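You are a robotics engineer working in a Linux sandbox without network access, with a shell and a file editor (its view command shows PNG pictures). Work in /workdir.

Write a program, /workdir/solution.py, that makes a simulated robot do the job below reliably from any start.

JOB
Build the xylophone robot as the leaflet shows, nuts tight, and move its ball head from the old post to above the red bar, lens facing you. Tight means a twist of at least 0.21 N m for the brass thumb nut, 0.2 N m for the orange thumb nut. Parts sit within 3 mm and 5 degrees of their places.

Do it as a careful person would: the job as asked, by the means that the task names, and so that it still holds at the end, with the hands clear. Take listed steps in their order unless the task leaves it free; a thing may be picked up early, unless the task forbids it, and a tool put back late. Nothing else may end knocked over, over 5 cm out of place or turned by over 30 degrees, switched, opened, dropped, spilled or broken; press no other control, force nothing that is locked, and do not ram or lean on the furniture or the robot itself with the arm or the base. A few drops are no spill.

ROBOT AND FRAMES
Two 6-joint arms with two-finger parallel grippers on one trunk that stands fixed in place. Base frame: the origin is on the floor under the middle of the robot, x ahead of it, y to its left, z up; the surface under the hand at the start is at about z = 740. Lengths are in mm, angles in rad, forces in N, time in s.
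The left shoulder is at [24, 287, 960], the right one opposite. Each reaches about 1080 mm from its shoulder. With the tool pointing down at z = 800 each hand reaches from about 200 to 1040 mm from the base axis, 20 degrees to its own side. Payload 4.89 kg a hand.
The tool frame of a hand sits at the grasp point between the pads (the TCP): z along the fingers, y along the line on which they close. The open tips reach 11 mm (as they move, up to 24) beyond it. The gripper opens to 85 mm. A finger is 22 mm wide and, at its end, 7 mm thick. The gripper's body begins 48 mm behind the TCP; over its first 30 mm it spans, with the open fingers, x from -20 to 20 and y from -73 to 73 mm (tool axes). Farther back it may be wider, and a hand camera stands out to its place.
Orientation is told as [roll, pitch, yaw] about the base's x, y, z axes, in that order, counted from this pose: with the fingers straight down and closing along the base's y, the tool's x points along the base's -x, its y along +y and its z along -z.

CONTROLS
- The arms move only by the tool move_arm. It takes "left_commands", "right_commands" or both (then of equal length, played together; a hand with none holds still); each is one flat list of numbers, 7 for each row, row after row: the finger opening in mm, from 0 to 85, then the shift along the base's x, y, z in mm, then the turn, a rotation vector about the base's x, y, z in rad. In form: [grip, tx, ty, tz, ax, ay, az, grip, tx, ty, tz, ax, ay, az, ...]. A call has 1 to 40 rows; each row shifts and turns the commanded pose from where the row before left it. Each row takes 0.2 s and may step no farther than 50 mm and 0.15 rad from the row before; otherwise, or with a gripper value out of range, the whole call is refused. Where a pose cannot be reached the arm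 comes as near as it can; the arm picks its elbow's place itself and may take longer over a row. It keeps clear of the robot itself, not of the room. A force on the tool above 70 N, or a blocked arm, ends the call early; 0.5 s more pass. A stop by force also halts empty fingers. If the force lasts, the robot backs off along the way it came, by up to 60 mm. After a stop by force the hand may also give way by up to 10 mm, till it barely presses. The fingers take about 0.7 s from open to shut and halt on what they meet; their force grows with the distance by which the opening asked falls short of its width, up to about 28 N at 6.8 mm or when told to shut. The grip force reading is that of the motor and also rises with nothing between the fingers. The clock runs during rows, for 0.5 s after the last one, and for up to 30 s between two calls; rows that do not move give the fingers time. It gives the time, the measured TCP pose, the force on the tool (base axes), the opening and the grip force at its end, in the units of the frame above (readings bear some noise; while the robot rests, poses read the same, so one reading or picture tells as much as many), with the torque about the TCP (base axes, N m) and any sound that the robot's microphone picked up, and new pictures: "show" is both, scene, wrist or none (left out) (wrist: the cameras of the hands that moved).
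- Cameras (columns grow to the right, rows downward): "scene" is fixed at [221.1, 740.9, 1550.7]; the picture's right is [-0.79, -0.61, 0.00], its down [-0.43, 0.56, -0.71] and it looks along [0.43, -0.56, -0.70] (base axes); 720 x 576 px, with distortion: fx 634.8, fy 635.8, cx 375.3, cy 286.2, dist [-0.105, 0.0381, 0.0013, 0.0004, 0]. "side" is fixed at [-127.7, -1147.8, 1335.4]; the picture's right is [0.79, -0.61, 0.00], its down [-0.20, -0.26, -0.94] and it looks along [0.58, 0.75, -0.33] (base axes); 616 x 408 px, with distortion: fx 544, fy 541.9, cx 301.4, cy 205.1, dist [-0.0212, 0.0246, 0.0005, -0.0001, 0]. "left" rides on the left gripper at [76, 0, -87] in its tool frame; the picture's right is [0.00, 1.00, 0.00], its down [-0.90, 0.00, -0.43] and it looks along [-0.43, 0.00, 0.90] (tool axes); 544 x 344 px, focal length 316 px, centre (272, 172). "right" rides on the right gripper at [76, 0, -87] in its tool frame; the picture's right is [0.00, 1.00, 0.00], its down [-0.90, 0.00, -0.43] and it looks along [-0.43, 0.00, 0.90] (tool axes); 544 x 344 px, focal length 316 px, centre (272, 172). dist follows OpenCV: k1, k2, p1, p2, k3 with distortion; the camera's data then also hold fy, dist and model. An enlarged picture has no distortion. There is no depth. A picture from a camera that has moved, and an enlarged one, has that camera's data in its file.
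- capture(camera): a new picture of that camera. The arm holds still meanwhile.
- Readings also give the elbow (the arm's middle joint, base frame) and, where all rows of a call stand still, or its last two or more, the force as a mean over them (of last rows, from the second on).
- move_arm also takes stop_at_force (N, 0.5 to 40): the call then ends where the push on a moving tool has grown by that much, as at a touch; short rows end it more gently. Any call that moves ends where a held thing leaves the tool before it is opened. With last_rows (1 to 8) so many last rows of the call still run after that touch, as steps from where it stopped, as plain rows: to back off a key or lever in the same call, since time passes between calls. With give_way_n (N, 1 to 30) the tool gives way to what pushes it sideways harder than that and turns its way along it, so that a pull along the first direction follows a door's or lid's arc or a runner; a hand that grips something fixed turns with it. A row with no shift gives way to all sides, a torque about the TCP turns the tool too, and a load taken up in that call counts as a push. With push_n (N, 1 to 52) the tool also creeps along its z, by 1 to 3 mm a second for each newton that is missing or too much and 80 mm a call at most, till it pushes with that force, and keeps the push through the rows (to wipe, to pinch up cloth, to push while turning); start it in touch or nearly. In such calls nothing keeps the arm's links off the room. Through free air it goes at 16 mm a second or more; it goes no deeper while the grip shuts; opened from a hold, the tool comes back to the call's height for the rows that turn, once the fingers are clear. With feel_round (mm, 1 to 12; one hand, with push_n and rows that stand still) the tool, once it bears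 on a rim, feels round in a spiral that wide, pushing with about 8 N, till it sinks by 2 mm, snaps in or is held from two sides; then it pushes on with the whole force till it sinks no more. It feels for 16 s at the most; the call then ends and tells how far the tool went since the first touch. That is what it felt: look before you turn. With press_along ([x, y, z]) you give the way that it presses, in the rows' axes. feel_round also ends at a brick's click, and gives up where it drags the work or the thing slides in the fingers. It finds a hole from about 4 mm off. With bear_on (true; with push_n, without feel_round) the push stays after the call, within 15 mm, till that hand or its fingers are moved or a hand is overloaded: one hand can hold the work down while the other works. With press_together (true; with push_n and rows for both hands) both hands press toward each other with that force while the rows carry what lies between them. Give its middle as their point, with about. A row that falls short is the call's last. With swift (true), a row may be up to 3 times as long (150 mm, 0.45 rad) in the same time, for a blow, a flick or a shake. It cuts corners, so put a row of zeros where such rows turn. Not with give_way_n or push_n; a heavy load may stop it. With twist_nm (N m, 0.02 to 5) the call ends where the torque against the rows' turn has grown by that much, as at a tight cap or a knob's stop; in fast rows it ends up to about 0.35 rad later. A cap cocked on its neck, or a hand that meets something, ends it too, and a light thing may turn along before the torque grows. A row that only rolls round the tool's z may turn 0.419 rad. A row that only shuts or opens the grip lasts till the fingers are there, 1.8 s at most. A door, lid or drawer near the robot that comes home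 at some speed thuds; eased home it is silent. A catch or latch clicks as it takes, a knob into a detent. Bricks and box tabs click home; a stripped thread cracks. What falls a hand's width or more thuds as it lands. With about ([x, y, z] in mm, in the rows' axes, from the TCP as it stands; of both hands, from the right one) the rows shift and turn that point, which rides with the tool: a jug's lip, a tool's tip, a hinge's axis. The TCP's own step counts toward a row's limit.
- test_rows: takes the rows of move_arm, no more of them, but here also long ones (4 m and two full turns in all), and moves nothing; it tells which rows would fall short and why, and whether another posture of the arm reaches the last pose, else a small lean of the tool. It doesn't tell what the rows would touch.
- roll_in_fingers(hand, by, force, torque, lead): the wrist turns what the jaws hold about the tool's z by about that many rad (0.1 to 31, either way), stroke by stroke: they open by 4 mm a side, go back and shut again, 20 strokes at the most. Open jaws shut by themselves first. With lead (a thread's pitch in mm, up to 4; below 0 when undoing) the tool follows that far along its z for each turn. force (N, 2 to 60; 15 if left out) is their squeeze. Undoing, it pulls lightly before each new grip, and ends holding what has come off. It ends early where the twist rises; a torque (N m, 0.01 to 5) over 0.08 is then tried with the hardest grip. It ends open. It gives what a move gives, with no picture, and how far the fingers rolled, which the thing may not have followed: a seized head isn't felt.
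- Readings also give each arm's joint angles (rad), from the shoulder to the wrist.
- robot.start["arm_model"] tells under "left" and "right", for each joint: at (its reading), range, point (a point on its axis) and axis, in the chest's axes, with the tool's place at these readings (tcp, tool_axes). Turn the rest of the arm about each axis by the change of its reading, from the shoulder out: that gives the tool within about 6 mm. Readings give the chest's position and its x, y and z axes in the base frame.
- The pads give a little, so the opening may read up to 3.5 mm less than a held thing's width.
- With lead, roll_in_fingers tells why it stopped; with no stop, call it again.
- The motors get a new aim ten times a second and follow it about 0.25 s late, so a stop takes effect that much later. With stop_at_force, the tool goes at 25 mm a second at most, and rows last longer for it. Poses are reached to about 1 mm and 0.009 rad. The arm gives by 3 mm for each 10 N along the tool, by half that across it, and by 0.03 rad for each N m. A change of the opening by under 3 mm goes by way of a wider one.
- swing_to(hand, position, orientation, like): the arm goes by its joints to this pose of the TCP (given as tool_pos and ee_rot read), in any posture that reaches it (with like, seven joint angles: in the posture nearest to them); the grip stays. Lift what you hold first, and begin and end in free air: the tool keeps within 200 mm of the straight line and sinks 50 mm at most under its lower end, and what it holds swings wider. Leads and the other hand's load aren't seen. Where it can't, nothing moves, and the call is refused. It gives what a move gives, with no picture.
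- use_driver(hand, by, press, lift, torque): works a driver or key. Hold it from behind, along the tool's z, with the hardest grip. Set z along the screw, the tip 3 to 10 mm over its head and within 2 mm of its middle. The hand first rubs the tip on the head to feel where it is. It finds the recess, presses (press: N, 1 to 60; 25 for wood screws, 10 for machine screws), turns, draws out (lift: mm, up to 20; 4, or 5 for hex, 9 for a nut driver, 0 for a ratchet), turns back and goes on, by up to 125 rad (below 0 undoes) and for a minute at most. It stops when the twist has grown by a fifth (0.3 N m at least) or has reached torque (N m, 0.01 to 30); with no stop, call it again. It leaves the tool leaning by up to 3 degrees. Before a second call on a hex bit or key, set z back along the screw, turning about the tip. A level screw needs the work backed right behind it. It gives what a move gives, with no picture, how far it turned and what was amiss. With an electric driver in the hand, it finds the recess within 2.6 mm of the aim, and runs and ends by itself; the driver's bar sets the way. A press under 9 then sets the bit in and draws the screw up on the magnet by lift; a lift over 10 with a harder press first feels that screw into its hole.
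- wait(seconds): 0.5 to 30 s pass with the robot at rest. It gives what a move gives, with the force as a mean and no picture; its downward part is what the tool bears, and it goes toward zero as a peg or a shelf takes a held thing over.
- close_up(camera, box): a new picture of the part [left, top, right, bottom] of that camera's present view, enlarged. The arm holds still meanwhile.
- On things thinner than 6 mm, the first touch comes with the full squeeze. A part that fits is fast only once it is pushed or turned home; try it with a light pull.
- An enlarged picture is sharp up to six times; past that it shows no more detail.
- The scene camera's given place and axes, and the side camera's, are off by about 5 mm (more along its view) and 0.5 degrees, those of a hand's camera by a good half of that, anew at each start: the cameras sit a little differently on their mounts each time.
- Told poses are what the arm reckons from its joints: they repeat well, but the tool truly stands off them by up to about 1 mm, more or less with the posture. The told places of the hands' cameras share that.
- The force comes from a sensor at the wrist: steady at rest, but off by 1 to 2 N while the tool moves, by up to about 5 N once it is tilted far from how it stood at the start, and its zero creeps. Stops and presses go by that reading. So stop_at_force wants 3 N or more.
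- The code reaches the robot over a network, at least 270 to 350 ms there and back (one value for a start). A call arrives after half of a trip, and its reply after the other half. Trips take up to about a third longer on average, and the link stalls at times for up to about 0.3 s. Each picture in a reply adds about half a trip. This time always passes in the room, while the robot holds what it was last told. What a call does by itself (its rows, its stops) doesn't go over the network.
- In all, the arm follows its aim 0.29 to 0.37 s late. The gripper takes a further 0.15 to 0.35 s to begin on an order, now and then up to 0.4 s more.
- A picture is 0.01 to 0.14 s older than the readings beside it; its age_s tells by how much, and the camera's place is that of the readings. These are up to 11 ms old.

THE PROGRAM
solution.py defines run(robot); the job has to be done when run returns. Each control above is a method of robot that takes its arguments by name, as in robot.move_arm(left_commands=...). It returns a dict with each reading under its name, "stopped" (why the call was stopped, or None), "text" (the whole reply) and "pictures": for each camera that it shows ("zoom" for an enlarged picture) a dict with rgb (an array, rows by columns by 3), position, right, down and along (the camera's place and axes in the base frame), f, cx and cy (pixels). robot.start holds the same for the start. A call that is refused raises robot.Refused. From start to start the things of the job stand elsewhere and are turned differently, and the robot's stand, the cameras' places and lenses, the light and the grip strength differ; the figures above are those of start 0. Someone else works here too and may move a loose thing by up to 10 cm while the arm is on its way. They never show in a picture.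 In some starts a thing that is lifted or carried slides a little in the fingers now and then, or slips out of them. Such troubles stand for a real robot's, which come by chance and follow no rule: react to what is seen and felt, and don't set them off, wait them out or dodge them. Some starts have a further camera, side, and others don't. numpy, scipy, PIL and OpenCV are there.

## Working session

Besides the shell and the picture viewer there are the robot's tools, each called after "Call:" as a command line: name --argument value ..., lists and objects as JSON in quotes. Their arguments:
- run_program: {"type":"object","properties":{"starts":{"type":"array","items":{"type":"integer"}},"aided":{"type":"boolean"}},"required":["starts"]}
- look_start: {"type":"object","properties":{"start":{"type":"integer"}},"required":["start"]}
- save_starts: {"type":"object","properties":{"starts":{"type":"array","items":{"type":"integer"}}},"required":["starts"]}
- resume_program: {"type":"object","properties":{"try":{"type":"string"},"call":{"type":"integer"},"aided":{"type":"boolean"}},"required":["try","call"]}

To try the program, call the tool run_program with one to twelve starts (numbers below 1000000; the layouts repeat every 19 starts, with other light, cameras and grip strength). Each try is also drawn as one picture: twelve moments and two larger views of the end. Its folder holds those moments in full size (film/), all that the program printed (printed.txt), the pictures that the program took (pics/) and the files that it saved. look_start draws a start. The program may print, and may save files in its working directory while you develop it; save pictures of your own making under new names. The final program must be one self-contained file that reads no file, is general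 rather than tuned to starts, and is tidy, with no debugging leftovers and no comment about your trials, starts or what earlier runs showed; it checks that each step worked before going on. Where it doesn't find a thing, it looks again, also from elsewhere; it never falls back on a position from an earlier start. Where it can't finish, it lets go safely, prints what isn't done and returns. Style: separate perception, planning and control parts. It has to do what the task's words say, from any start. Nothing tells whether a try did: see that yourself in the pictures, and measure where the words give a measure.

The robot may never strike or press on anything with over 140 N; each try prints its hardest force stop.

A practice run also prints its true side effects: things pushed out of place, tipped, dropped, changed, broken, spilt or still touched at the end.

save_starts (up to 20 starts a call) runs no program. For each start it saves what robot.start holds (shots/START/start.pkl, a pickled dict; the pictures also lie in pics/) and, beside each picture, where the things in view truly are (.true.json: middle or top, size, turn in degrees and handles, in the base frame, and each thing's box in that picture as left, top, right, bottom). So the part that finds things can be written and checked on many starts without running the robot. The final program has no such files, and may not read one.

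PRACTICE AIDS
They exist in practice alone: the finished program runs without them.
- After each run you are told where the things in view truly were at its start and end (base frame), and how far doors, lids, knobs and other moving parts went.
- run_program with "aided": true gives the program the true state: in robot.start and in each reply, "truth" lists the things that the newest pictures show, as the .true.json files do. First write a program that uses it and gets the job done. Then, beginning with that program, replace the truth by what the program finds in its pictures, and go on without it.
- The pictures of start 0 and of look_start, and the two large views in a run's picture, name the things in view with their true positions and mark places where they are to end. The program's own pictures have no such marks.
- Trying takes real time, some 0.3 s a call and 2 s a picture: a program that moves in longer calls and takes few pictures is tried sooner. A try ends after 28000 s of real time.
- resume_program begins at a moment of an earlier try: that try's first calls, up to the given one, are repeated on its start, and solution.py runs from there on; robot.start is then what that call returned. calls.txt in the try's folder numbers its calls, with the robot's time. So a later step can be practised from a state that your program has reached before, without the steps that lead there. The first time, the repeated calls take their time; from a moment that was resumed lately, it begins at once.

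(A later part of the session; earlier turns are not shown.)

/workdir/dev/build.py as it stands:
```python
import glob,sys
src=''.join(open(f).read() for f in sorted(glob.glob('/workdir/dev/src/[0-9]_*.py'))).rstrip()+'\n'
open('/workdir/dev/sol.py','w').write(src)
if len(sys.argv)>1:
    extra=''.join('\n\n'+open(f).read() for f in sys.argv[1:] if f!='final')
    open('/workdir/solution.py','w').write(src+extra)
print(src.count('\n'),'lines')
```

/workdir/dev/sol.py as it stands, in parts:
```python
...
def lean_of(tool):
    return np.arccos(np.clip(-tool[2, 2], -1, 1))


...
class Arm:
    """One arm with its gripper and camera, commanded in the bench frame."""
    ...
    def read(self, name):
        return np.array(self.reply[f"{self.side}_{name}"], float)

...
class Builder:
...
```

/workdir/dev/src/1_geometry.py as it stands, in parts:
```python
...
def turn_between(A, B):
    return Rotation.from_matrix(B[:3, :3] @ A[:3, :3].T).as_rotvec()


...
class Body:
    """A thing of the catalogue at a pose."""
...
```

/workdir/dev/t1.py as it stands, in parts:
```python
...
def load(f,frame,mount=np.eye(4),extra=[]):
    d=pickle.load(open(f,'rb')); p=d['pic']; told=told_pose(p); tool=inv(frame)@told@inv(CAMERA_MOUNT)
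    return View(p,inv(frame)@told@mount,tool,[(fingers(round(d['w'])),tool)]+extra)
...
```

```bash
cd /workdir; cat dev/src/5_planning.py
```

```text
# ======================================================================================
# Planning
# ======================================================================================

DOWN = np.diag([-1.0, 1.0, -1.0, 1.0])


def tool_pose(place, yaw=0.0, pitch=0.0):
    """At no yaw and pitch the fingers point down and the camera is on the robot's side."""
    return pose(place, yaw, pitch) @ DOWN


@functools.lru_cache(None)
def hand_skin(opening):
    return np.r_[fingers(opening).skin(4), HAND_BACK.skin(12)]


@functools.lru_cache(None)
def part_skin(kind):
    return SHAPES[kind].skin(4)


class Reach:
    """The poses that one arm can take."""

    def __init__(self, side, shoulder):
        self.sign, self.shoulder = (1 if side == "left" else -1), shoulder

    def wrist(self, place, along):
        """The axis of the wrist's middle joint, and how far the arm is stretched."""
        point = place - 242 * along - self.shoulder
        offset = np.arcsin(133 / max(133, np.hypot(*point[:2])))
        azimuth = np.arctan2(point[1], point[0]) + self.sign * offset
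        normal = np.array([-np.sin(azimuth), np.cos(azimuth), 0])
        axis = unit(np.cross(normal, along))
        return axis, norm(point + 100 * axis - normal * (normal @ point))

    def roll(self, T):
        axis = self.wrist(T[:3, 3], T[:3, 2])[0]
        return np.arctan2(axis @ T[:3, 1], axis @ T[:3, 0])

    def allows(self, T):
        return 270 < self.wrist(T[:3, 3], T[:3, 2])[1] < 805 and abs(self.roll(T)) < 2.92

    def steps(self, A, B, length, angle):
        """Poses on the straight way from A to B that keep the last joint within its range."""
        rolls = self.roll(A), self.roll(B)
        turn = max(norm(turn_between(A, B)), abs(rolls[1] - rolls[0]) - 1)
        count = int(max(norm(B[:3, 3] - A[:3, 3]) / length, turn / angle)) + 1
        poses = []
        for share in np.arange(1, count + 1) / count:
            mixed = A + share * (B - A)
            place, along = mixed[:3, 3], unit(mixed[:3, 2])
            unrolled = from_axes(place, np.cross(along, self.wrist(place, along)[0]), along)
            poses.append(unrolled @ pose(yaw=-rolls[0] - share * (rolls[1] - rolls[0])))
        return poses


class Scene:
    """All that is known to stand on the table."""

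    def __init__(self):
        self.bodies = [Body("xylophone", np.eye(4), fixed=True)]

    def loose(self, kind=None):
        return [body for body in self.bodies if not body.fixed and kind in (None, body.kind)]

    def gap(self, points, skip=(), enough=30.0):
        """The least distance from the points to any thing or to the wall behind the table."""
        low, high = points.min(0), points.max(0)
        least = min(enough, TABLE[1, 0] + 25 - high[0])
        for body in self.bodies:
            shape, middle = body.shape, body.middle
            if body in skip or norm(middle - middle.clip(low, high)) > shape.radius + least:
                continue
            local = apply(inv(body.T), points)
            near = (abs(local - shape.middle) < np.ptp(shape.corners, axis=0) / 2 + enough).all(1)
            if near.any():
                least = min(least, shape.distance(local[near]).min())
        return least


def plan_route(scene, reach, skin, start, goal, margin=14.0):
    """Tool poses that lead from start to goal with the skin's points clear of everything."""
    def gap(T):
        points = apply(T, skin)
        return min(scene.gap(points), points[:, 2].min())

    margin = min(margin, gap(start) - 1, gap(goal) - 1)
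    known = {}

    def is_clear(A, B):
        key = A.tobytes() + B.tobytes()
        if key not in known:
            poses = reach.steps(A, B, 10, 0.08)
            known[key] = (all(reach.allows(T) for T in poses[len(poses) // 8:])
                          and all(gap(T) > margin for T in poses[::-3] + poses))
        return known[key]

    def raised(T, height, pull):
        toward = unit((reach.shoulder - T[:3, 3]) * [1, 1, 0])
        return shifted(T, max(0, height - T[2, 3]) * Z + pull * toward)

    routes = []
    lowest, highest = sorted((start[2, 3], goal[2, 3]))
    for height in [lowest, highest] + list(np.arange(highest + 25, 400, 35)):
        for pulls in itertools.product((0, 70, 180), repeat=2):
            route = [start, raised(start, height, pulls[0]), raised(goal, height, pulls[1]), goal]
            length = sum(norm(B[:3, 3] - A[:3, 3]) for A, B in zip(route, route[1:]))
            routes.append((length + height + sum(pulls) / 2, route))
    for _, route in sorted(routes, key=lambda entry: entry[0]):
        legs = [(A, B) for A, B in zip(route, route[1:]) if not np.allclose(A, B)]
        if all(is_clear(*leg) for leg in legs):
            return [leg[1] for leg in legs]
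    return None


def viewpoints(scene, reach, skin, target, distance, yaw=0.0, pitch=0.0, row=120):
    """Free tool poses, the nearest to the wished one first, that show target in a picture row."""
    ray = unit(np.array([0, (row - PICTURE[1] / 2) / FOCAL, 1]))
    in_tool = apply(CAMERA_MOUNT, distance * ray)
    changes = grid(span(3.0, 0.5), span(0.6, 0.15))
    for more_yaw, more_pitch in sorted(changes, key=lambda c: abs(c[0]) + 2.5 * abs(c[1])):
        T = tool_pose(target, yaw + more_yaw, pitch + more_pitch) @ pose(-in_tool)
        points = apply(T, skin)
        if reach.allows(T) and min(scene.gap(points), points[:, 2].min()) > 20:
            yield T


HOVER = 65  # how far back from its grasp the hand stops to look
Grasp = namedtuple("Grasp", "cost tool width opening")
Plan = namedtuple("Plan", "cost arm body grasp goal is_final")


def backed_off(tool, by):
    return shifted(tool, -by * tool[:3, 2])


def lean_of(tool):
    return np.arccos(np.clip(-tool[2, 2], -1, 1))


def strain(reach, tool):
    stretch = reach.wrist(tool[:3, 3], tool[:3, 2])[1]
    return stretch / 300 + max(0, stretch - 760) / 25 + 0.3 * abs(reach.roll(tool))


def hand_gap(scene, tool, opening, skip):
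    """The least distance of the hand from the table and from all things but one."""
    points = apply(tool, hand_skin(opening))
    return scene.gap(points, [skip], 12) if points[:, 2].min() > 1.5 else -1.0


def nip_poses(body, nip, leans):
    """Tool poses that hold a body at a nip, each with its drawback."""
    across, point = body.T[:3, :3] @ nip.axis, apply(body.T, nip.point)
    if abs(across[2]) > 0.3:
        return
    for y, lean, dip in itertools.product((across, -across), leans, (7, 4)):
        cos, sin = np.cos(lean), abs(np.sin(lean))
        aside = (11 - dip / (cos + sin)) * min(1, abs(lean) / 0.5)
        behind_tip = (dip - (11 - aside) * sin) / cos
        in_tool = np.array([-np.sign(lean) * aside, 0, fingertip(nip.width) - behind_tip])
        upright = from_axes(point, y, unit(y * y[2] - Z))
        yield upright @ pose(pitch=lean) @ pose(-in_tool), nip.cost + 4 * abs(lean) + (7 - dip)


def plan_grasps(scene, arm, body, leans):
    """The grasps of a body that an arm can reach and come down to, the best first."""
    grasps, reach, now = [], arm.reach, arm.tool
    for nip in KIT[body.kind].nips:
        for tool, cost in nip_poses(body, nip, leans):
            if not (reach.allows(tool) and reach.allows(backed_off(tool, HOVER))):
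                continue
            cost += strain(reach, tool) + 0.4 * norm(turn_between(now, tool))
            for play in (14, 7):
                opening = int(min(85, nip.width + play))
                gap = hand_gap(scene, tool, opening, body)
                if gap > 1.5:
                    gap = min(gap, *(hand_gap(scene, backed_off(tool, by), opening, body)
                                     for by in (15, 35, HOVER)))
                own = apply(inv(body.T) @ tool, hand_skin(opening))
                if gap > 1.5 and body.shape.distance(own).min() > 1.5:
                    tightness = max(0, 9 - gap) ** 2 / 12 + (14 - play) / 5
                    grasps.append(Grasp(cost + tightness, tool, nip.width, opening))
                if gap > 9:
                    break
    return sorted(grasps, key=lambda grasp: grasp.cost)


def can_put(scene, reach, body, tool, width, way, entry):
    """Whether the hand can bring a body to this pose of the tool, let go and leave."""
    poses = tool, shifted(tool, -(entry + 12) * way), backed_off(tool, HOVER)
    return (all(reach.allows(T) for T in poses)
            and all(hand_gap(scene, T, int(width + 8), body) > 1 for T in poses))


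def spins(kind, goal):
    return [goal] if KIT[kind].repeats else [goal @ pose(yaw=yaw) for yaw in span(PI, PI / 12)]


def plan_fitting(scene, arm, body, step, goal):
    """The best way for an arm to take a body straight to its goal, fingers down."""
    options, reach = [], arm.reach
    for grasp in plan_grasps(scene, arm, body, [0.0])[:40]:
        for spun in spins(body.kind, goal):
            tool = spun @ inv(body.T) @ grasp.tool
            if lean_of(tool) < (0.05 if step.thread else 0.15) and reach.allows(tool):
                cost = grasp.cost + strain(reach, tool) + 1 + tool[0, 0]
                options.append((Plan(cost, arm, body, grasp, spun, True), tool))
    for plan, tool in sorted(options, key=lambda option: option[0].cost):
        if can_put(scene, reach, body, tool, plan.grasp.width, step.way, step.entry):
            return plan
    return None


def free_spots(scene, body):
    """Open places in front of the xylophone, the roomiest first."""
    spots = at_height(grid(np.arange(-390, -230, 30.0), np.arange(-330, 480, 30.0)), 0)
    room = np.array([scene.gap(spot[None] + 5 * Z, [body], 110) for spot in spots])
    detour = norm(spots - body.middle, axis=1) + norm(spots - (0, 60, 0), axis=1)
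    return spots[np.argsort(detour / 30 - room)][:4]


def resting_on(shape, spot, yaw, across, up):
    """The pose on a spot of the table with this side up, and this line of it at a yaw from y."""
    T = pose(yaw=yaw) @ inv(from_axes(np.zeros(3), across, up))
    middle, lowest = apply(T, shape.middle), apply(T, shape.corners)[:, 2].min()
    return shifted(T, spot - (middle[0], middle[1], lowest))


def plan_setting_down(scene, arm, body, held, width, spots):
    """Where to set down a body that is at this pose in the tool: as near to upright as can be."""
    across, reach, options = held[1, :3], arm.reach, []
    sides = [(Z, 0)] + [(up, 15) for up in (X, -X, Y, -Y)] + [(-Z, 30)]
    if not KIT[body.kind].repeats:
        sides = [(Z, 0), (np.cross(across, Z), 15), (np.cross(Z, across), 15), (-Z, 30)]
    for up, cost in sides:
        if abs(up @ across) > 0.2 or norm(up) < 0.9:
            continue
        level = unit(across - up * (up @ across))
        for k, spot in enumerate(spots):
            for yaw in span(PI, PI / 4)[1:]:
                goal = resting_on(body.shape, spot, yaw, level, unit(up))
                tool = goal @ inv(held)
                if lean_of(tool) < 1.1 and reach.allows(tool):
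                    turn = 0.3 * norm(turn_between(body.T, goal))
                    options.append((cost + k + turn + strain(reach, tool) + 2 * lean_of(tool), goal))
    for cost, goal in sorted(options, key=lambda option: option[0]):
        if can_put(scene, reach, body, goal @ inv(held), width, -Z, 0):
            return cost, goal
    return None


def plan_regrasp(scene, arm, body):
    """The best way for an arm to take a body to an open place, and to right it if it lies."""
    plans, spots = [], free_spots(scene, body)
    upright = body.T[2, 2] > 0.9
    leans = span(0.6, 0.15) if upright else span(1.05, 0.15)
    for grasp in plan_grasps(scene, arm, body, leans)[:8 if upright else 120]:
        if plans and grasp.cost > min(plan.cost for plan in plans):
            break
        found = plan_setting_down(scene, arm, body, inv(grasp.tool) @ body.T, grasp.width, spots)
        if found:
            no_gain = 40 * (found[1][2, 2] < min(0.9, body.T[2, 2] + 0.5))
            plans.append(Plan(grasp.cost + found[0] + no_gain, arm, body, grasp, found[1], False))
    return min(plans, key=lambda plan: plan.cost, default=None)


def plan_step(scene, arms, step, goal):
    """Which of the loose parts to take for a step, with which arm, how, and where to."""
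    def rank(plan):
        nearness = norm(plan.body.middle - plan.arm.tool[:3, 3]) / 60
        return plan.cost + min(nearness, 4) + 40 * max(0, 0.55 - plan.body.sureness)

    pairs = list(itertools.product(arms, scene.loose(step.kind)))
    plans = [plan_fitting(scene, arm, body, step, goal) for arm, body in pairs]
    if not any(plan and plan.grasp.cost < 12 for plan in plans):
        plans += [plan_regrasp(scene, arm, body) for arm, body in pairs]
    return min(filter(None, plans), key=rank, default=None)
```

```bash
cd /workdir; cat dev/src/6_control.py dev/src/7_job.py
```

```text
# ======================================================================================
# Control
# ======================================================================================

PUSH = 9  # N; a part slides in the fingers when it is pushed much harder
GIVE = 0.3  # mm that the arm gives along the tool for each N


class Setback(Exception):
    """A step did not work out; it may be tried again."""


class Slipped(Setback):
    """The held part has left the fingers."""


class Arm:
    """One arm with its gripper and camera, commanded in the bench frame."""

    def __init__(self, robot, side, scene):
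        self.robot, self.side, self.scene = robot, side, scene
        self.reply = robot.start
        self.frame = np.eye(4)  # the bench frame, as this arm finds it in the robot's frame
        self.mount = np.eye(4)  # how the camera truly sits, from where it is told to
        self.bias = np.zeros(3)  # from the tool's reading to where the camera's data put it
        self.aim = self.sensed()  # the commanded pose, in the robot's frame
        self.grip = float(self.opening)
        self.load = None  # the held Body, with its pose in the tool's frame
        self.parked = False

    def read(self, name):
        return np.array(self.reply[f"{self.side}_{name}"], float)

    def sensed(self):
        return pose(self.read("tool_pos") + self.bias, *self.read("ee_rot")[::-1]) @ DOWN

    @property
    def tool(self):
        return inv(self.frame) @ self.sensed()

    @property
    def force(self):
        return self.read("contact_force") @ self.frame[:3, :3]

    @property
    def reach(self):
        start = self.robot.start
        shoulder = np.add(start["chest position"], start["arm_model"][self.side]["point"][0])
        return Reach(self.side, apply(inv(self.frame), shoulder))

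    @property
    def opening(self):
        return int(np.clip(round(float(self.read("gripper_width"))), 0, 85))

    @property
    def skin(self):
        held = [apply(self.load.T, part_skin(self.load.kind))] if self.load else []
        return np.concatenate([hand_skin(self.opening)] + held)

    def play(self, poses, **options):
        """Moves through the poses, one row each; tells why the move was stopped, if it was."""
        self.parked, before = False, self.opening
        for first in range(0, len(poses), 40):
            rows = []
            for T in poses[first:first + 40]:
                T = self.frame @ T
                rows += [self.grip, *(T - self.aim)[:3, 3], *turn_between(self.aim, T)]
                self.aim = T
            commands = {f"{self.side}_commands": [float(number) for number in rows]}
            self.reply = self.robot.move_arm(**commands, **options)
            stopped = self.reply["stopped"]
            if stopped or "push_n" in options:
                self.aim = self.sensed()
            if self.load and (self.opening < 0.5 * before or "left the" in str(stopped)):
                raise Slipped(f"the {self.load.kind} slipped out of the fingers")
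            if stopped:
                return stopped
        return None

    def move(self, *goals, step=42, **options):
        poses = [inv(self.frame) @ self.aim]
        for goal in goals:
            poses += self.reach.steps(poses[-1], goal, step, 0.12) + [goal]
        return self.play(poses[1:-1], **options)

    def stand(self, rows, **options):
        return self.play([inv(self.frame) @ self.aim] * rows, **options)

        self.grip = float(opening)
        self.stand(3)

    def travel(self, goal):
        route = plan_route(self.scene, self.reach, self.skin, self.tool, goal)
        if route is None:
            raise Setback("there is no free way for the hand")
        stopped = self.move(*route) if route else None
        if stopped:
            raise Setback(f"the arm was stopped on its way ({stopped})")

    def park(self):
        if not self.parked:
            self.travel(inv(self.frame) @ tool_pose((430, 620 * self.reach.sign, 1120)))
        self.parked = True

    def view_of(self, picture, skip=()):
        told = inv(self.frame) @ told_pose(picture)
        tool = told @ inv(CAMERA_MOUNT)
        blockers = [(fingers(self.opening), tool)]
        blockers += [(body.shape, body.T) for body in self.scene.bodies
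                     if body.fixed and body not in skip]
        if self.load and self.load not in skip:
            blockers.append((self.load.shape, tool @ self.load.T))
        return View(picture, told @ self.mount, tool, blockers)

    def picture(self, at=None, radius=None):
        """The camera's whole view, or an enlargement of what is within a radius of a point."""
        if at is None:
            picture = self.robot.capture(camera=self.side)["pictures"][self.side]
        else:
            local = apply(inv(self.tool @ CAMERA_MOUNT), at)
            depth = max(local[2], 30)
            half = PICTURE / 2 * np.clip(2 * radius * FOCAL / depth / PICTURE[1], 1 / 6, 0.999)
            middle = np.clip(PICTURE / 2 + FOCAL * local[:2] / depth, half, PICTURE - half)
            box = [float(edge) for edge in np.r_[middle - half, middle + half]]
            picture = self.robot.close_up(camera=self.side, box=box)["pictures"]["zoom"]
        self.bias += (told_pose(picture) @ inv(CAMERA_MOUNT) - self.sensed())[:3, 3] / 2
        return picture

    def settle(self):
        """In free air, takes the pose that the tool has come to as the commanded one."""
        self.aim = shifted(self.aim, (self.sensed() - self.aim)[:3, 3])
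        if norm(turn_between(self.aim, self.sensed())) > 0.008:
            self.aim = self.sensed()

    def face(self, target, distance, **wishes):
        """Takes the camera to where it has the target in view, and gives its picture."""
        options = viewpoints(self.scene, self.reach, self.skin, target, distance, **wishes)
        for T in itertools.islice(options, 4):
            if plan_route(self.scene, self.reach, self.skin, self.tool, T) is not None:
                self.travel(T)
                return self.picture()
        raise Setback("there is no place to look from")

    def register(self, picture):
        """Takes up the small error that the arm has in its present posture."""
        base = self.scene.bodies[0]
        fit = refine(base.shape, base.T, [self.view_of(picture, [base])], (1, 1, 0.4, 0, 0, 0),
                     reaches=(2, 1.2, 0.7))
        if fit.support > 0.5 and fit.seen > 80:
            self.frame = self.frame @ fit.T

    def check_load(self):
        """Measures how the held part sits in the fingers now."""
        load = self.load
        picture = self.picture(apply(self.tool, load.middle), load.shape.radius + 12)
        fit = fit_in_hand(load, self.view_of(picture, [load]))
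        if fit.support > 0.35:
            load.T = fit.T
        return fit.support > 0.35

    def take(self, body, grasp):
        """Comes down on a part from above its grasp, grips it and lifts it."""
        self.grip = float(grasp.opening)
        top = apply(body.T, body.shape.corners)[:, 2].max()
        above = np.clip(top + 30 - grasp.tool[2, 3], 15, HOVER)
        self.move(backed_off(grasp.tool, above))
        self.settle()
        if self.move(grasp.tool, step=5, stop_at_force=5):
            if norm((self.tool - grasp.tool)[:3, 3]) > 2.5:
                self.move(backed_off(grasp.tool, HOVER))
                raise Setback(f"the fingers met something on the way to the {body.kind}")
            self.move(backed_off(self.tool, 1.5))
        self.set_grip(0)
        if abs(self.opening - grasp.width) > 3.5:
            self.set_grip(grasp.opening)
            self.move(backed_off(grasp.tool, HOVER))
            raise Setback(f"the fingers did not close on the {body.kind}")
        self.scene.bodies.remove(body)
        self.load = Body(body.kind, inv(self.tool) @ body.T)
        self.load.T[1, 3] = (inv(grasp.tool) @ body.T)[1, 3]
        raised = shifted(grasp.tool, 20 * Z)
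        self.move(raised, backed_off(raised, 25), step=15)

    def let_go(self):
        """Opens the fingers and draws them back; gives the part as it was left."""
        body, self.load = Body(self.load.kind, self.tool @ self.load.T), None
        self.scene.bodies.append(body)
        self.set_grip(self.opening + 8)
        self.move(backed_off(self.tool, 20), backed_off(self.tool, HOVER), step=20)
        return body

    def set_down(self, goal):
        """Puts the held part on the table."""
        self.travel(shifted(goal @ inv(self.load.T), 20 * Z))
        self.check_load()
        self.settle()
        tool = goal @ inv(self.load.T)
        self.move(shifted(tool, 8 * Z))
        self.move(shifted(tool, -3 * Z), step=2, stop_at_force=3)
        self.let_go().T = goal

    def press(self, way, **options):
        """Pushes the held part on along a way for as long as it goes, and eases off again."""
        way_for_robot = [float(x) for x in self.frame[:3, :3] @ way]
        for _ in range(4):
            before = self.tool
            self.stand(8, push_n=PUSH, press_along=way_for_robot, **options)
            if (self.tool - before)[:3, 3] @ way < 4 or "feel_round" in options:
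                break
        give = GIVE * (0.5 + 0.5 * abs(way @ self.tool[:3, 2]))
        self.move(shifted(self.tool, -(PUSH - 2) * give * way))
        self.aim = self.sensed()

    def insert(self, step, goal):
        """Feels the held part into its place; tells how far it still stands out."""
        def standing_out():
            return (goal - self.tool @ self.load.T)[:3, 3] @ step.way

        enough = step.entry - 2.5 if step.thread else 2.5
        tool = goal @ inv(self.load.T)
        self.settle()
        self.move(shifted(tool, -(step.entry + 4) * step.way), step=10)
        self.move(shifted(tool, 1.5 * step.way), step=4, stop_at_force=4)
        self.press(step.way, give_way_n=1.5)
        if standing_out() > enough:
            self.press(step.way, feel_round=3)
            self.press(step.way, give_way_n=1.5)
        self.check_load()
        return standing_out() < enough

    def tighten(self, thread):
        """Turns the held nut down until it takes the torque; the fingers end open."""
        self.load = None
        for _ in range(6):
            self.reply = self.robot.roll_in_fingers(
                hand=self.side, by=31, lead=thread.pitch, torque=thread.torque)
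            stopped = self.reply["stopped"]
            if stopped:
                break
        self.aim, self.grip = self.sensed(), float(self.opening)
        self.move(backed_off(self.tool, HOVER), step=20)
        return "torque asked for" in str(stopped)


# ======================================================================================
# The job
# ======================================================================================

SURVEY = {
    "left": [(40, 90), (150, 450), (-70, 450), (-290, 430), (-290, 60)],
    "right": [(40, -20), (150, -310), (-70, -310), (-290, -290)],
}
CALIBRATION = [(400, 0, 0), (215, 0, 0), (225, 1.4, 0), (225, 0, 0.35), (225, -1.4, 0),
               (225, 0, -0.45)]  # distance, yaw and pitch


class Builder:
    def __init__(self, robot):
        self.robot, self.scene = robot, Scene()
        self.arms = [Arm(robot, side, self.scene) for side in ("left", "right")]
        self.built = {"xylophone": self.scene.bodies[0]}

    def use(self, arm):
        """Gets the other arm out of this one's way."""
        for other in self.arms:
            if other is not arm:
                other.park()
        return arm

    def find_bench(self):
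        """A first guess of where the xylophone stands, by its red bar."""
        pictures = [self.robot.start["pictures"][arm.side] for arm in self.arms]
        places = [(arm, x, y * arm.reach.sign) for x in (520, 680, 400) for y in (130, 350)
                  for arm in self.arms]
        while pictures or places:
            if not pictures:
                arm, x, y = places.pop(0)
                arm.move(tool_pose((x, y, 1130)))
                pictures.append(arm.picture())
            picture = pictures.pop()
            frame = find_red_bar(View(picture, told_pose(picture), None, []), 740)
            if frame is not None:
                return frame
        raise Setback("the xylophone is not to be seen")

    def calibrate_arm(self, arm):
        target = np.array([-40, 85 + 55 * arm.reach.sign, 40])
        for nearer in (0, 20):
            views = [arm.view_of(arm.face(target, distance - nearer, yaw=yaw, pitch=pitch),
                                 self.scene.bodies[:1]) for distance, yaw, pitch in CALIBRATION]
            arm.frame, arm.mount, support = calibrate(views, arm.frame, arm.mount)
            if support > 0.65:
                return
        raise Setback("the pictures do not fit the xylophone")

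    def overview(self, arm, **wishes):
        return [(arm, self.use(arm).face(np.r_[place, 0], 430, **wishes))
                for place in SURVEY[arm.side]]

    def get_to_know_the_table(self):
        frame = self.find_bench()
        head, leaflet = Body("head", HEAD_AT_START, True), Body("leaflet", pose((60, 60, 0)), True)
        self.scene.bodies += [head, leaflet]
        shots = []
        for arm in self.arms:
            arm.frame = frame
        for arm in self.arms[::-1]:
            self.use(arm).set_grip(85)
            self.calibrate_arm(arm)
            shots += self.overview(arm)
        views = [arm.view_of(picture, [head, leaflet]) for arm, picture in shots]
        leaflet.T = find_leaflet([views[0], views[len(SURVEY["right"])]]).T
        head.T = follow(head, views, 3, PI).T
        review(self.scene, [arm.view_of(picture) for arm, picture in shots], table_points(3),
               AS_LAID_OUT)

    def search(self, kind, attempt):
        """Looks over the whole table again, from other sides."""
        yaw, pitch = 0.5 * (-1) ** attempt, -0.15 * (attempt % 3)
        shots = [shot for arm in self.arms for shot in self.overview(arm, yaw=yaw, pitch=pitch)]
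        review(self.scene, [arm.view_of(picture) for arm, picture in shots], table_points(3),
               [rest for rest in AS_LAID_OUT if rest[0] == kind])

    def goal_of(self, step):
        return self.built[step.parent].T @ step.place

    def pick_up(self, step, attempt):
        """Takes a part for the step once a look from just above it has borne the plan out."""
        looked_from = None
        for _ in range(8):
            plan = plan_step(self.scene, self.arms, step, self.goal_of(step))
            if plan is None:
                self.search(step.kind, attempt)
                raise Setback(f"no {step.kind} was found that the hands can take")
            arm, hover = self.use(plan.arm), backed_off(plan.grasp.tool, HOVER)
            if (looked_from is arm and norm((hover - arm.tool)[:3, 3]) < 25
                    and norm(turn_between(hover, arm.tool)) < 0.4):
                arm.take(plan.body, plan.grasp)
                return plan
            arm.grip = float(plan.grasp.opening)
            arm.travel(hover)
            spots = table_points(3)
            spots = spots[norm((spots - plan.body.middle)[:, :2], axis=1) < 110]
            review(self.scene, [arm.view_of(arm.picture())], spots, AS_LAID_OUT)
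            looked_from = arm
        raise Setback(f"the {step.kind} does not stay where it was seen")

    def remeasure(self, name, arm, picture):
        """Takes up the play that a built part has on its seat."""
        body = self.built[name]
        if body.kind in KIT:
            fit = refine(body.shape, body.T, [arm.view_of(picture, [body])],
                         (0.5, 0.5, 0, 0, 0, 0.015), reaches=(2, 1.2, 0.7, 0.5))
            if fit.support > 0.5:
                body.T = fit.T

    def fit_part(self, step, plan):
        """Takes the held part to its place, puts it in and lets go."""
        arm, spin = plan.arm, inv(self.goal_of(step)) @ plan.goal
        for _ in range(4):
            ready = shifted(self.goal_of(step) @ spin @ inv(arm.load.T), -(step.entry + 14) * step.way)
            arm.travel(ready) if norm((ready - arm.tool)[:3, 3]) > step.entry + 20 else arm.move(ready)
            picture = arm.picture()
            arm.register(picture)
            self.remeasure(step.parent, arm, picture)
            goal = self.goal_of(step) @ spin
            if not arm.check_load():
                break
            tool = goal @ inv(arm.load.T)
            if lean_of(tool) > (0.06 if step.thread else 0.3):
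                break
            if not can_put(self.scene, arm.reach, None, tool, arm.opening, step.way, step.entry):
                break
            if arm.insert(step, goal):
                return goal
        raise Setback(f"the {step.name} did not go in")

    def confirm(self, step, arm, goal):
        """Looks whether the part that the hand has left sits in its place."""
        body = Body(step.kind, goal, fixed=True)
        picture = arm.picture()
        arm.register(picture)
        close = arm.picture(body.middle, body.shape.radius + 15)
        fit = fit_in_place(body, step.way, [arm.view_of(picture), arm.view_of(close)])
        standing_out = (goal - fit.T)[:3, 3] @ step.way
        if fit.support < 0.4 or abs(standing_out) > 2.5:
            raise Setback(f"the {step.name} is not seen in its place")
        body.T = shifted(fit.T, (goal - fit.T)[2, 3] * Z)
        self.scene.bodies.append(body)
        self.built[step.name] = body

    def clear_hand(self, arm):
        """Sets down whatever the hand holds."""
        if arm.load:
            body = Body(arm.load.kind, arm.tool @ arm.load.T)
            found = plan_setting_down(self.scene, arm, body, arm.load.T, arm.opening,
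                                      free_spots(self.scene, body))
            if found is None:
                raise Setback(f"there is no place to set down the {body.kind}")
            arm.set_down(found[1])

    def attempt(self, step, count):
        plan = self.pick_up(step, count)
        arm = plan.arm
        if not plan.is_final:
            return arm.set_down(plan.goal)
        goal = self.fit_part(step, plan)
        if step.thread:
            if not arm.tighten(step.thread):
                raise Setback(f"the {step.name} did not get tight")
        else:
            self.scene.bodies.remove(arm.let_go())
        self.confirm(step, arm, goal)

    def do(self, step):
        for body in self.scene.bodies:
            if body.kind == step.kind and body not in self.built.values():
                body.fixed = False
        for count in range(8):
            try:
                for arm in self.arms:
                    self.clear_hand(arm)
                self.attempt(step, count)
            except Slipped as setback:
                print(setback)
                raise
            except Setback as setback:
                print(setback)
            if step.name in self.built:
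                return
        raise Setback(f"giving up on the {step.name}")

    def withdraw(self):
        for arm in sorted(self.arms, key=lambda arm: arm.parked):
            self.clear_hand(arm)
            arm.park()


def run(robot):
    builder = Builder(robot)
    try:
        builder.get_to_know_the_table()
        for step in STEPS:
            builder.do(step)
    except (Setback, robot.Refused) as trouble:
        print(trouble)
    builder.withdraw()
    undone = [step.name for step in STEPS if step.name not in builder.built]
    print("not done: " + ", ".join(undone) if undone else "the xylophone robot is built")
```

```bash
cd /workdir; cat dev/t3.py; cat dev/truth.py; cat dev/data.py; cat dev/collect.py; ls runs; sed -n 1,30p runs/012_start0/calls.txt | cut -c1-200
```

```text
import sys; sys.path.insert(0,'dev')
from data import *
from truth import things
class FA:
    def __init__(s,side,F):
        s.side=side; s.reach=Reach(side,apply(inv(F),np.array([60,420 if side=='left' else -420,960.]))); s.tool=inv(F)@tool_pose((430,620*s.reach.sign,1120))
LEAF={0:(118,64,0),3:(120,51,.01),4:(99,82,.02),5:(121,28,0),6:(107,85,-.02),9:(118,65,0),11:(123,85,.01),14:(109,86,-.06),15:(90,-56,.1),17:(106,52,-.07)}
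for s in map(int,sys.argv[1:]):
    h=[t for t in things(s) if t['name']=='ball head'][0]; F=pose(np.r_[np.array(h['centre'][:2])+[-3.9,105.6],740])
    sc=Scene(); L=LEAF.get(s,(120,70,0)); sc.bodies+=true_bodies(s)+[Body('head',HEAD_AT_START),Body('leaflet',pose((L[0],L[1],0),L[2]),True)]
    arms=[FA('left',F),FA('right',F)]; built={'xylophone':sc.bodies[0]}; txt=[]; t0=time.time()
    for st in STEPS:
        for k in range(4):
            p=plan_step(sc,arms,st,built[st.parent].T@st.place)
            if p is None: txt.append(st.name+' NOPLAN'); break
            held=inv(p.grasp.tool)@p.body.T; sc.bodies.remove(p.body)
            skin=np.r_[hand_skin(int(p.grasp.width)),apply(held,part_skin(st.kind))]
            end=shifted(p.goal@inv(held),-(st.entry+14)*st.way if p.is_final else 20*Z)
            r=plan_route(sc,p.arm.reach,skin,backed_off(shifted(p.grasp.tool,20*Z),25),end)
            r0=plan_route(sc,p.arm.reach,hand_skin(p.grasp.opening),p.arm.tool,backed_off(p.grasp.tool,HOVER))
            p.arm.tool=backed_off(p.goal@inv(held),HOVER)
            b=Body(st.kind,p.goal,p.is_final); sc.bodies.append(b)
            if r is None or r0 is None or not p.is_final or p.grasp.cost>7: txt.append(f"{st.name}:{p.arm.side[0]} c{p.grasp.cost:.0f} w{p.grasp.width} lean{lean_of(p.grasp.tool):.1f}"+('' if p.is_final else ' REGRASP')+(' NOROUTE' if r is None else '')+(' NOROUTE0' if r0 is None else ''))
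            if p.is_final: built[st.name]=b; break
        if st.name not in built: break
    print(s,f'{time.time()-t0:.0f}s',' | '.join(txt),flush=True)
import json,glob,numpy as np
def things(s):
    T={}
    for f in sorted(glob.glob(f'/workdir/shots/{s}/pics/*.true.json')):
        for t in json.load(open(f))['things']:
            T[(t['name'],tuple(t['centre']))]=t
    return list(T.values())
SH={'neck column':'column','lower neck link':'lower','upper neck link':'upper','head collar':'collar','ball head':'head','striker carriage':'carriage','striker solenoid':'solenoid','striker mallet':'mallet','brass thumb nut':'brass','orange thumb nut':'orange'}
if __name__=='__main__':
  for s in range(19):
    T=things(s); h=[t for t in T if t['name']=='ball head'][0]; p=np.array(h['centre'][:2])+[-3.8,105.7]
    print(s,len(T),np.round(p),' '.join(f"{SH[t['name']][:3]}({t['centre'][0]-p[0]:.0f},{t['centre'][1]-p[1]:.0f}"+(f",{t['yaw']:.0f})" if SH[t['name']] in('carriage','lower','upper','mallet') else ')') for t in sorted(T,key=lambda t:t['name']) if t['name']!='ball head'))
import sys,pickle,glob,time; sys.path.insert(0,'/workdir/dev')
from t1 import *
from truth import things
KN={'neck column':'column','lower neck link':'lower link','upper neck link':'upper link','head collar':'collar','ball head':'head','striker carriage':'carriage','striker solenoid':'solenoid','striker mallet':'mallet','brass thumb nut':'brass nut','orange thumb nut':'orange nut'}
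def true_bodies(s):
    T=things(s%19); h=[t for t in T if t['name']=='ball head'][0]; p=np.array(h['centre'][:2])+[-3.9,105.6]; B=[]
    for t in T:
        k=KN[t['name']]; c=np.r_[t['centre'][:2]-p,0]; y=np.radians(t['yaw'])
        if k=='head': continue
        B.append(Body(k,pose(c,y+PI/2) if k=='carriage' else pose(c,y)@pose((-LINK/2,0,0)) if 'link' in k else pose(c,y+PI/2)@pose((62.65,0,17)) if k=='mallet' else pose(c)))
    M=[b for b in B if b.kind=='mallet']; B.append(Body('rack',M[1].T@pose((-53.5,0,-17))))
    return B
def views(d,fixed,tags=('survey',)):
    data,cal,_=pickle.load(open(d+'/data.pkl','rb')); V=[]
    for x in data:
        if x['tag'] not in tags: continue
        F,M=cal[x['side']=='right']; told=inv(F)@told_pose(x['pic']); tool=told@inv(CAMERA_MOUNT)
        V.append(View(x['pic'],told@M,tool,[(fingers(x['w']),tool)]+[(b.shape,b.T) for b in fixed]))
    return V
DIRS=[(int(d.split('start')[1]),d) for d in sorted(f[:-9] for f in glob.glob('/workdir/runs/*/data.pkl'))]
import pickle
def run(robot):
    scene=Scene(); arms=[Arm(robot,h,scene) for h in('left','right')]; data=[]
    F=None
    for a in arms[::-1]:
        p=robot.start['pictures'][a.side]
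        if F is None: F=find_red_bar(View(p,told_pose(p),None,[]),740)
    for a in arms: a.frame=F
    scene.bodies+=[Body('head',HEAD_AT_START,True),Body('leaflet',pose((60,60,0)),True)]
    errs=[]
    def keep(a,tag,**kw):
        p=robot.capture(camera=a.side)['pictures'][a.side]
        e=told_pose(p)@inv(CAMERA_MOUNT); errs.append(np.r_[(e-a.aim)[:3,3],turn_between(a.aim,e)*1000,(a.sensed()-e)[:3,3],turn_between(e,a.sensed())*1000])
        data.append(dict(tag=tag,side=a.side,pic=p,w=a.opening,frame=a.frame,mount=a.mount))
        return p
    def park(a): a.travel(inv(a.frame)@tool_pose((430,620*a.reach.sign,1120)))
    park(arms[1])
    for a in arms:
        views=[]; y=140 if a.side=='left' else 30
        for dist,yaw,pitch in((400,0,0),(215,0,0),(225,1.4,0),(225,-1.4,0),(225,0,-0.45)):
            a.face(np.array([-40,y,40.]),dist,yaw=yaw,pitch=pitch)
            views.append(a.view_of(keep(a,'cal'),skip=scene.bodies[:1]))
        a.frame,a.mount,sup=calibrate(views,a.frame,a.mount)
        print(a.side,np.round(a.frame[:3,3],1),round(a.frame[1,0],4),np.round(a.mount[:3,3],1),np.round(turn_between(np.eye(4),a.mount),4),round(sup,2))
        for t in ([(40,90),(150,450),(-70,450),(-290,430),(-290,60)] if a.side=='left' else [(40,-20),(150,-310),(-70,-310),(-290,-290)]):
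            a.face(np.r_[t,0.],430); keep(a,'survey')
        park(a)
    errs=np.array(errs); np.set_printoptions(suppress=True,precision=2,linewidth=200)
    pickle.dump((data,[(a.frame,a.mount) for a in arms],errs),open('data.pkl','wb'))
002_start0
003_start0
004_start0
005_start0
006_start0
007_start0
008_start0
009_start0
010_start0
011_start0
012_start0
013_start11
013_start14
013_start15
013_start17
013_start3
013_start4
013_start5
013_start6
013_start9
1 2.7 s move_arm
2 4.8 s move_arm
3 5.2 s capture
4 7.5 s move_arm
5 7.8 s capture
6 11.5 s move_arm
7 11.8 s capture
8 18.0 s move_arm
9 18.3 s capture
10 22.2 s move_arm
11 22.6 s capture
12 26.6 s move_arm
13 26.9 s capture
14 30.1 s move_arm
15 30.5 s capture
16 33.0 s move_arm
17 33.4 s capture
18 35.8 s move_arm
19 36.2 s capture
20 39.3 s move_arm
21 39.7 s capture
22 44.5 s move_arm
23 48.6 s move_arm
24 49.0 s capture
25 51.4 s move_arm
26 51.9 s capture
27 55.6 s move_arm
28 55.9 s capture
29 62.1 s move_arm
30 62.4 s capture
```

```bash
cd /workdir; cat > dev/hook.py <<'EOF'
import pickle, time, traceback, os
np.set_printoptions(suppress=True, precision=2, linewidth=200)
LOG = []
CALLS = [0]
RESUME = None
def log(*a):
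    LOG.append(f"[{CALLS[0]}] " + " ".join(str(x) for x in a))
    open("log.txt", "a").write(LOG[-1] + "\n")
def ps(T):
    return f"{T[:3,3]} rpy{np.degrees(Rotation.from_matrix(T[:3,:3]).as_euler('xyz'))}"
class Spy:
    def __init__(s, robot): s._r = robot; s.start = robot.start; s.Refused = robot.Refused; s.truth = {}
    def __getattr__(s, name):
        f = getattr(s._r, name)
        def g(**k):
            CALLS[0] += 1
            r = f(**k)
            if name in ("move_arm", "roll_in_fingers"):
                side = k.get("hand") or ("left" if "left_commands" in k else "right")
                opts = {a: b for a, b in k.items() if "commands" not in a and a != "press_along"}
                if opts or r["stopped"] or r.get("heard"):
                    log("  ", name, side, opts, "t", r["time"], "pos", r[side + "_tool_pos"], "F", r[side + "_contact_force"], "w", r[side + "_gripper_width"], "stop:", r["stopped"], "heard:", r.get("heard"))
                if r["stopped"] and "stop_at_force" not in k and name == "move_arm": log("   TEXT", r["text"][:600].replace("\n", " | "))
            return r
        return g
def wrap(cls, name, before=None, after=None):
    f = getattr(cls, name)
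    def g(self, *a, **k):
        if before: before(self, *a, **k)
        try:
            r = f(self, *a, **k)
        except Setback as e:
            log("  !!", name, e); raise
        if after: after(self, r, *a, **k)
        return r
    setattr(cls, name, g)
def state(b):
    return pickle.dumps(dict(bodies=[vars(x) for x in b.scene.bodies], built={n: b.scene.bodies.index(x) for n, x in b.built.items()},
        arms=[{k: (vars(v) if isinstance(v, Body) else v) for k, v in vars(a).items() if k not in ("robot", "scene", "reply")} for a in b.arms], model=b.robot.start["arm_model"], calls=CALLS[0]))
def mk(d):
    x = Body(d["kind"], d["T"]); vars(x).update(d); return x
def restore(b, path):
    d = pickle.load(open(path, "rb")); b.scene.bodies[:] = [mk(x) for x in d["bodies"]]
    b.built = {n: b.scene.bodies[i] for n, i in d["built"].items()}; CALLS[0] = d["calls"]
    b.robot.start = dict(b.robot.start, arm_model=d["model"])
    for a, v in zip(b.arms, d["arms"]):
        vars(a).update(v); a.load = mk(a.load) if a.load else None; a.reply = b.robot.start
def at_step(b, step):
    log("STEP", step.name, "cpu", round(time.process_time()), "t", max(a.reply["time"] for a in b.arms))
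    open(f"ck_{CALLS[0]}.pkl", "wb").write(state(b))
def show_scene(b, *a):
    for a in b.arms: log(a.side, "frame", ps(a.frame), "mount", ps(a.mount))
    log("scene", "; ".join(f"{x.kind} {np.round(x.middle).astype(int)} {x.sureness:.2f}" for x in b.scene.bodies))
wrap(Builder, "do", before=at_step)
wrap(Builder, "get_to_know_the_table", after=show_scene)
wrap(Arm, "take", before=lambda a, body, g: log(" take", a.side, body.kind, ps(body.T), f"sure {body.sureness:.2f} cost {g.cost:.1f} w {g.width} open {g.opening} lean {lean_of(g.tool):.2f}"),
     after=lambda a, r, body, g: log("  held", ps(a.load.T), "w", a.read("gripper_width")))
wrap(Arm, "insert", before=lambda a, st, goal: log(" insert goal", ps(goal), "base", (a.frame @ goal)[:3, 3]),
     after=lambda a, r, st, goal: log("  inserted", r, "off", ps(inv(goal) @ a.tool @ a.load.T), "F", a.force))
wrap(Arm, "set_down", before=lambda a, goal: log(" set_down", ps(goal)))
wrap(Builder, "search", before=lambda b, *a: log(" search", a), after=show_scene)
def spy_fn(name, fmt):
    f = globals()[name]
    def g(*a, **k):
        r = f(*a, **k); log("  ", name, fmt(r, *a, **k)); return r
    globals()[name] = g
spy_fn("fit_in_hand", lambda r, load, view: f"sup {r.support:.2f} seen {r.seen} d {(r.T - load.T)[:3,3]} {np.degrees(turn_between(load.T, r.T))}")
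spy_fn("fit_in_place", lambda r, body, way, views: f"sup {r.support:.2f} seen {r.seen} d {(r.T - body.T)[:3,3]} {np.degrees(turn_between(body.T, r.T))}")
spy_fn("calibrate", lambda r, *a: f"sup {r[2]:.2f}")
_reg = Arm.register
def reg(a, p):
    f = a.frame; _reg(a, p); log("   register", (a.frame - f)[:3, 3], "bias", a.bias)
Arm.register = reg
_rem = Builder.remeasure
def rem(b, name, arm, p):
    T = b.built[name].T; _rem(b, name, arm, p)
    if name != "xylophone": log("   remeasure", name, ps(inv(T) @ b.built[name].T))
Builder.remeasure = rem
_run = run
def run(robot):
    if RESUME:
        Builder.get_to_know_the_table = lambda b: restore(b, RESUME)
        _do = Builder.do
        Builder.do = lambda b, st: None if st.name in b.built else _do(b, st)
    try:
        _run(Spy(robot))
    except Exception:
        log(traceback.format_exc()); print(traceback.format_exc())
    log("END cpu", round(time.process_time()))
EOF
python3 dev/build.py dev/hook.py; python3 -c "import solution"
```

```text
1603 lines
```

Call:
run_program --starts '[0]'

```text
start 0: the program ran to its end; ended at 188 s after 85 calls; force stops 0; side effects: none; picture: runs/014_start0/film.png
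truly, at the start (base frame, mm): neck column middle [796.0, -100.0, 767.0], turned 95.0 degrees; lower neck link middle [724.0, -340.0, 758.0], turned -100.0 degrees; upper neck link middle [468.0, -219.0, 758.0], turned 35.0 degrees; head collar middle [854.0, -477.0, 746.0], turned -106.0 degrees; ball head middle [740.0, -221.0, 832.0], turned 180.0 degrees; striker carriage middle [885.0, 444.0, 755.0], turned 137.0 degrees; striker solenoid middle [791.0, 103.0, 760.0], turned 140.0 degrees; striker mallet middle [647.0, 215.0, 757.0], turned -92.0 degrees; striker carriage middle [367.0, 315.0, 755.0], turned 115.0 degrees; striker solenoid middle [760.0, 174.0, 760.0], turned -57.0 degrees; striker mallet middle [649.0, 277.0, 757.0], turned -92.0 degrees; striker carriage middle [678.0, 403.0, 755.0], turned -73.0 degrees; striker solenoid middle [749.0, 269.0, 760.0], turned 153.0 degrees; striker mallet middle [652.0, 339.0, 757.0], turned -92.0 degrees; brass thumb nut middle [627.0, -420.0, 747.0], turned -157.0 degrees; orange thumb nut middle [699.0, -509.0, 747.0], turned -49.0 degrees
truly, at the end (base frame, mm): neck column middle [796.0, -100.0, 767.0], turned 95.0 degrees; lower neck link middle [724.0, -340.0, 758.0], turned -100.0 degrees; upper neck link middle [468.0, -219.0, 758.0], turned 35.0 degrees; head collar middle [854.0, -477.0, 746.0], turned -106.0 degrees; ball head middle [740.0, -221.0, 832.0], turned 180.0 degrees; striker carriage middle [738.0, 49.0, 795.0], turned -90.0 degrees; striker solenoid middle [791.0, 103.0, 760.0], turned 140.0 degrees; striker mallet middle [647.0, 215.0, 757.0], turned -92.0 degrees; striker carriage middle [367.0, 315.0, 755.0], turned 115.0 degrees; striker solenoid middle [760.0, 174.0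, 760.0], turned -57.0 degrees; striker mallet middle [649.0, 277.0, 757.0], turned -92.0 degrees; striker carriage middle [738.0, -17.0, 795.0], turned -90.0 degrees; striker solenoid middle [749.0, 269.0, 760.0], turned 153.0 degrees; striker mallet middle [652.0, 339.0, 757.0], turned -92.0 degrees; brass thumb nut middle [627.0, -420.0, 747.0], turned -157.0 degrees; orange thumb nut middle [699.0, -509.0, 747.0], turned -49.0 degrees
row 3 steps farther than a row can; nothing moved
Traceback (most recent call last):
  File "solution.py", line 1691, in run
    _run(Spy(robot))
    ~~~~^^^^^^^^^^^^
  File "solution.py", line 1601, in run
    builder.withdraw()
    ~~~~~~~~~~~~~~~~^^
  File "solution.py", line 1590, in withdraw
    arm.park()
    ~~~~~~~~^^
  File "solution.py", line 1256, in park
    self.travel(inv(self.frame) @ tool_pose((430, 620 * self.reach.sign, 1120)))
    ~~~~~~~~~~~^^^^^^^^^^^^^^^^^^^^^^^^^^^^^^^^^^^^^^^^^^^^^^^^^^^^^^^^^^^^^^^^^
  File "solution.py", line 1250, in travel
    stopped = self.move(*route) if route else None
              ~~~~~~~~~^^^^^^^^
  File "solution.py", line 1237, in move
    return self.play(poses[1:-1], **options)
           ~~~~~~~~~^^^^^^^^^^^^^^^^^^^^^^^^
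  File "solution.py", line 1223, in play
    self.reply = self.robot.move_arm(**commands, **options)
                 ~~~~~~~~~~~~~~~~~~~^^^^^^^^^^^^^^^^^^^^^^^
  File "solution.py", line 1622, in g
    r = f(**k)
Refused: row 11 steps farther than a row can; nothing moved
```

```bash
cd /workdir; cat runs/014_start0/log.txt | cut -c1-260
```

```text
[14]    calibrate sup 0.87
[36]    calibrate sup 0.85
[46] left frame [ 736.12 -115.47  739.24] rpy[0.   0.   0.08] mount [0.14 0.07 1.6 ] rpy[-0.11  0.4  -0.19]
[46] right frame [ 736.02 -114.99  739.99] rpy[0.   0.   0.17] mount [0.02 0.86 3.35] rpy[-0.04  0.03 -0.23]
[46] scene xylophone [-72  67  60] 1.00; head [   4 -105   91] 1.00; leaflet [214  65 129] 1.00; brass nut [-109 -304    8] 0.84; carriage [-368  430   16] 0.84; collar [ 117 -360    6] 0.82; orange nut [ -38 -392    8] 0.80; mallet [-87 392  17] 0.77; mallet 
[46] STEP carriage 1 cpu 32 t 87.4
[48]  take left carriage [-57.7  518.25   0.  ] rpy[ 0.    0.   17.01] sure 0.74 cost 1.7 w 28 open 42 lean 0.00
[50]    move_arm left {'stop_at_force': 5} t 122.6 pos [678.7, 403.7, 771.5] F [0.1, -0.1, 0.4] w 42.4 stop: None heard: None
[52]   held [ 0.87  0.   31.93] rpy[-179.94   -0.11 -179.78] w 28.1
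[54]    register [0.26 0.14 0.12] bias [-0.27 -0.15 -0.21]
[55]    fit_in_hand sup 0.97 seen 336 d [-0.69 -0.03  0.96] [-0.16 -0.27  0.02]
[55]  insert goal [ 2.2 99.  39.1] rpy[0. 0. 0.] base [738.45 -16.34 778.46]
[57]    move_arm left {'stop_at_force': 4} t 135.9 pos [739.1, -16.6, 811.4] F [0.4, -0.1, 1.1] w 28.1 stop: stopped in row 4 (left hand): the force on the tool changed by as much as was asked; the commanded pose now lies on the row's line, as far along as the
[58]    move_arm left {'push_n': 9, 'give_way_n': 1.5} t 138.5 pos [739.2, -16.7, 811.4] F [-0.9, -0.6, 7.6] w 28.1 stop: None heard: None
[60]    fit_in_hand sup 0.98 seen 337 d [-0.15  0.07  0.1 ] [-0.2  -0.06 -0.18]
[60]   inserted True off [ 0.53 -0.24 -0.07] rpy[ 0.24 -0.38  0.15] F [ 1.  -1.3  4.4]
[63]    register [-0.04  0.08 -0.  ] bias [-0.1  -0.06  0.05]
[64]    fit_in_place sup 0.97 seen 726 d [ 0.25 -0.4  -0.08] [0.   0.   0.15]
[64] STEP carriage 2 cpu 34 t 145.2
[66]  take left carriage [149.13 559.9    0.  ] rpy[   0.      0.   -133.08] sure 0.84 cost 3.1 w 28 open 42 lean 0.00
[68]    move_arm left {'stop_at_force': 5} t 156.9 pos [884.6, 445.3, 771.2] F [0.5, 0.0, 0.4] w 41.6 stop: None heard: None
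[70]   held [-0.29  0.   31.58] rpy[179.71  -0.   179.91] w 28.1
[72]    register [ 0.05  0.02 -0.03] bias [ 0.02 -0.06 -0.16]
[73]    fit_in_hand sup 0.98 seen 333 d [-0.24 -0.1   1.03] [-0.09 -0.29 -0.  ]
[73]  insert goal [  2.2 165.   39.1] rpy[0. 0. 0.] base [738.38  49.76 778.43]
[75]    move_arm left {'stop_at_force': 4} t 171.4 pos [738.6, 49.5, 811.2] F [1.2, 0.1, -1.2] w 28.1 stop: stopped in row 4 (left hand): the force on the tool changed by as much as was asked; the commanded pose now lies on the row's line, as far along as the 
[76]    move_arm left {'push_n': 9, 'give_way_n': 1.5} t 174.1 pos [738.6, 49.2, 811.0] F [-0.2, -0.3, 6.9] w 28.1 stop: None heard: None
[78]    fit_in_hand sup 0.97 seen 332 d [-0.21  0.02  0.08] [-0.16 -0.33  0.  ]
[78]   inserted True off [ 0.69 -0.44 -0.3 ] rpy[ 0.19 -0.45  0.12] F [ 2.  -1.4  3.9]
[81]    register [-0.11 -0.21 -0.17] bias [-0.17 -0.01 -0.16]
[82]    fit_in_place sup 0.93 seen 726 d [ 0.26 -0.33 -0.01] [0.   0.   0.09]
[82] STEP carriage 3 cpu 36 t 181.0
[85] Traceback (most recent call last):
  File "solution.py", line 1691, in run
    _run(Spy(robot))
    ~~~~^^^^^^^^^^^^
  File "solution.py", line 1601, in run
    builder.withdraw()
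    ~~~~~~~~~~~~~~~~^^
  File "solution.py", line 1590, in withdraw
    arm.park()
    ~~~~~~~~^^
  File "solution.py", line 1256, in park
    self.travel(inv(self.frame) @ tool_pose((430, 620 * self.reach.sign, 1120)))
    ~~~~~~~~~~~^^^^^^^^^^^^^^^^^^^^^^^^^^^^^^^^^^^^^^^^^^^^^^^^^^^^^^^^^^^^^^^^^
  File "solution.py", line 1250, in travel
    stopped = self.move(*route) if route else None
              ~~~~~~~~~^^^^^^^^
  File "solution.py", line 1237, in move
    return self.play(poses[1:-1], **options)
           ~~~~~~~~~^^^^^^^^^^^^^^^^^^^^^^^^
  File "solution.py", line 1223, in play
    self.reply = self.robot.move_arm(**commands, **options)
                 ~~~~~~~~~~~~~~~~~~~^^^^^^^^^^^^^^^^^^^^^^^
  File "solution.py", line 1622, in g
    r = f(**k)
           ~~~~~~~~~~~~^^
Refused: row 11 steps farther than a row can; nothing moved

[85] END cpu 36
```

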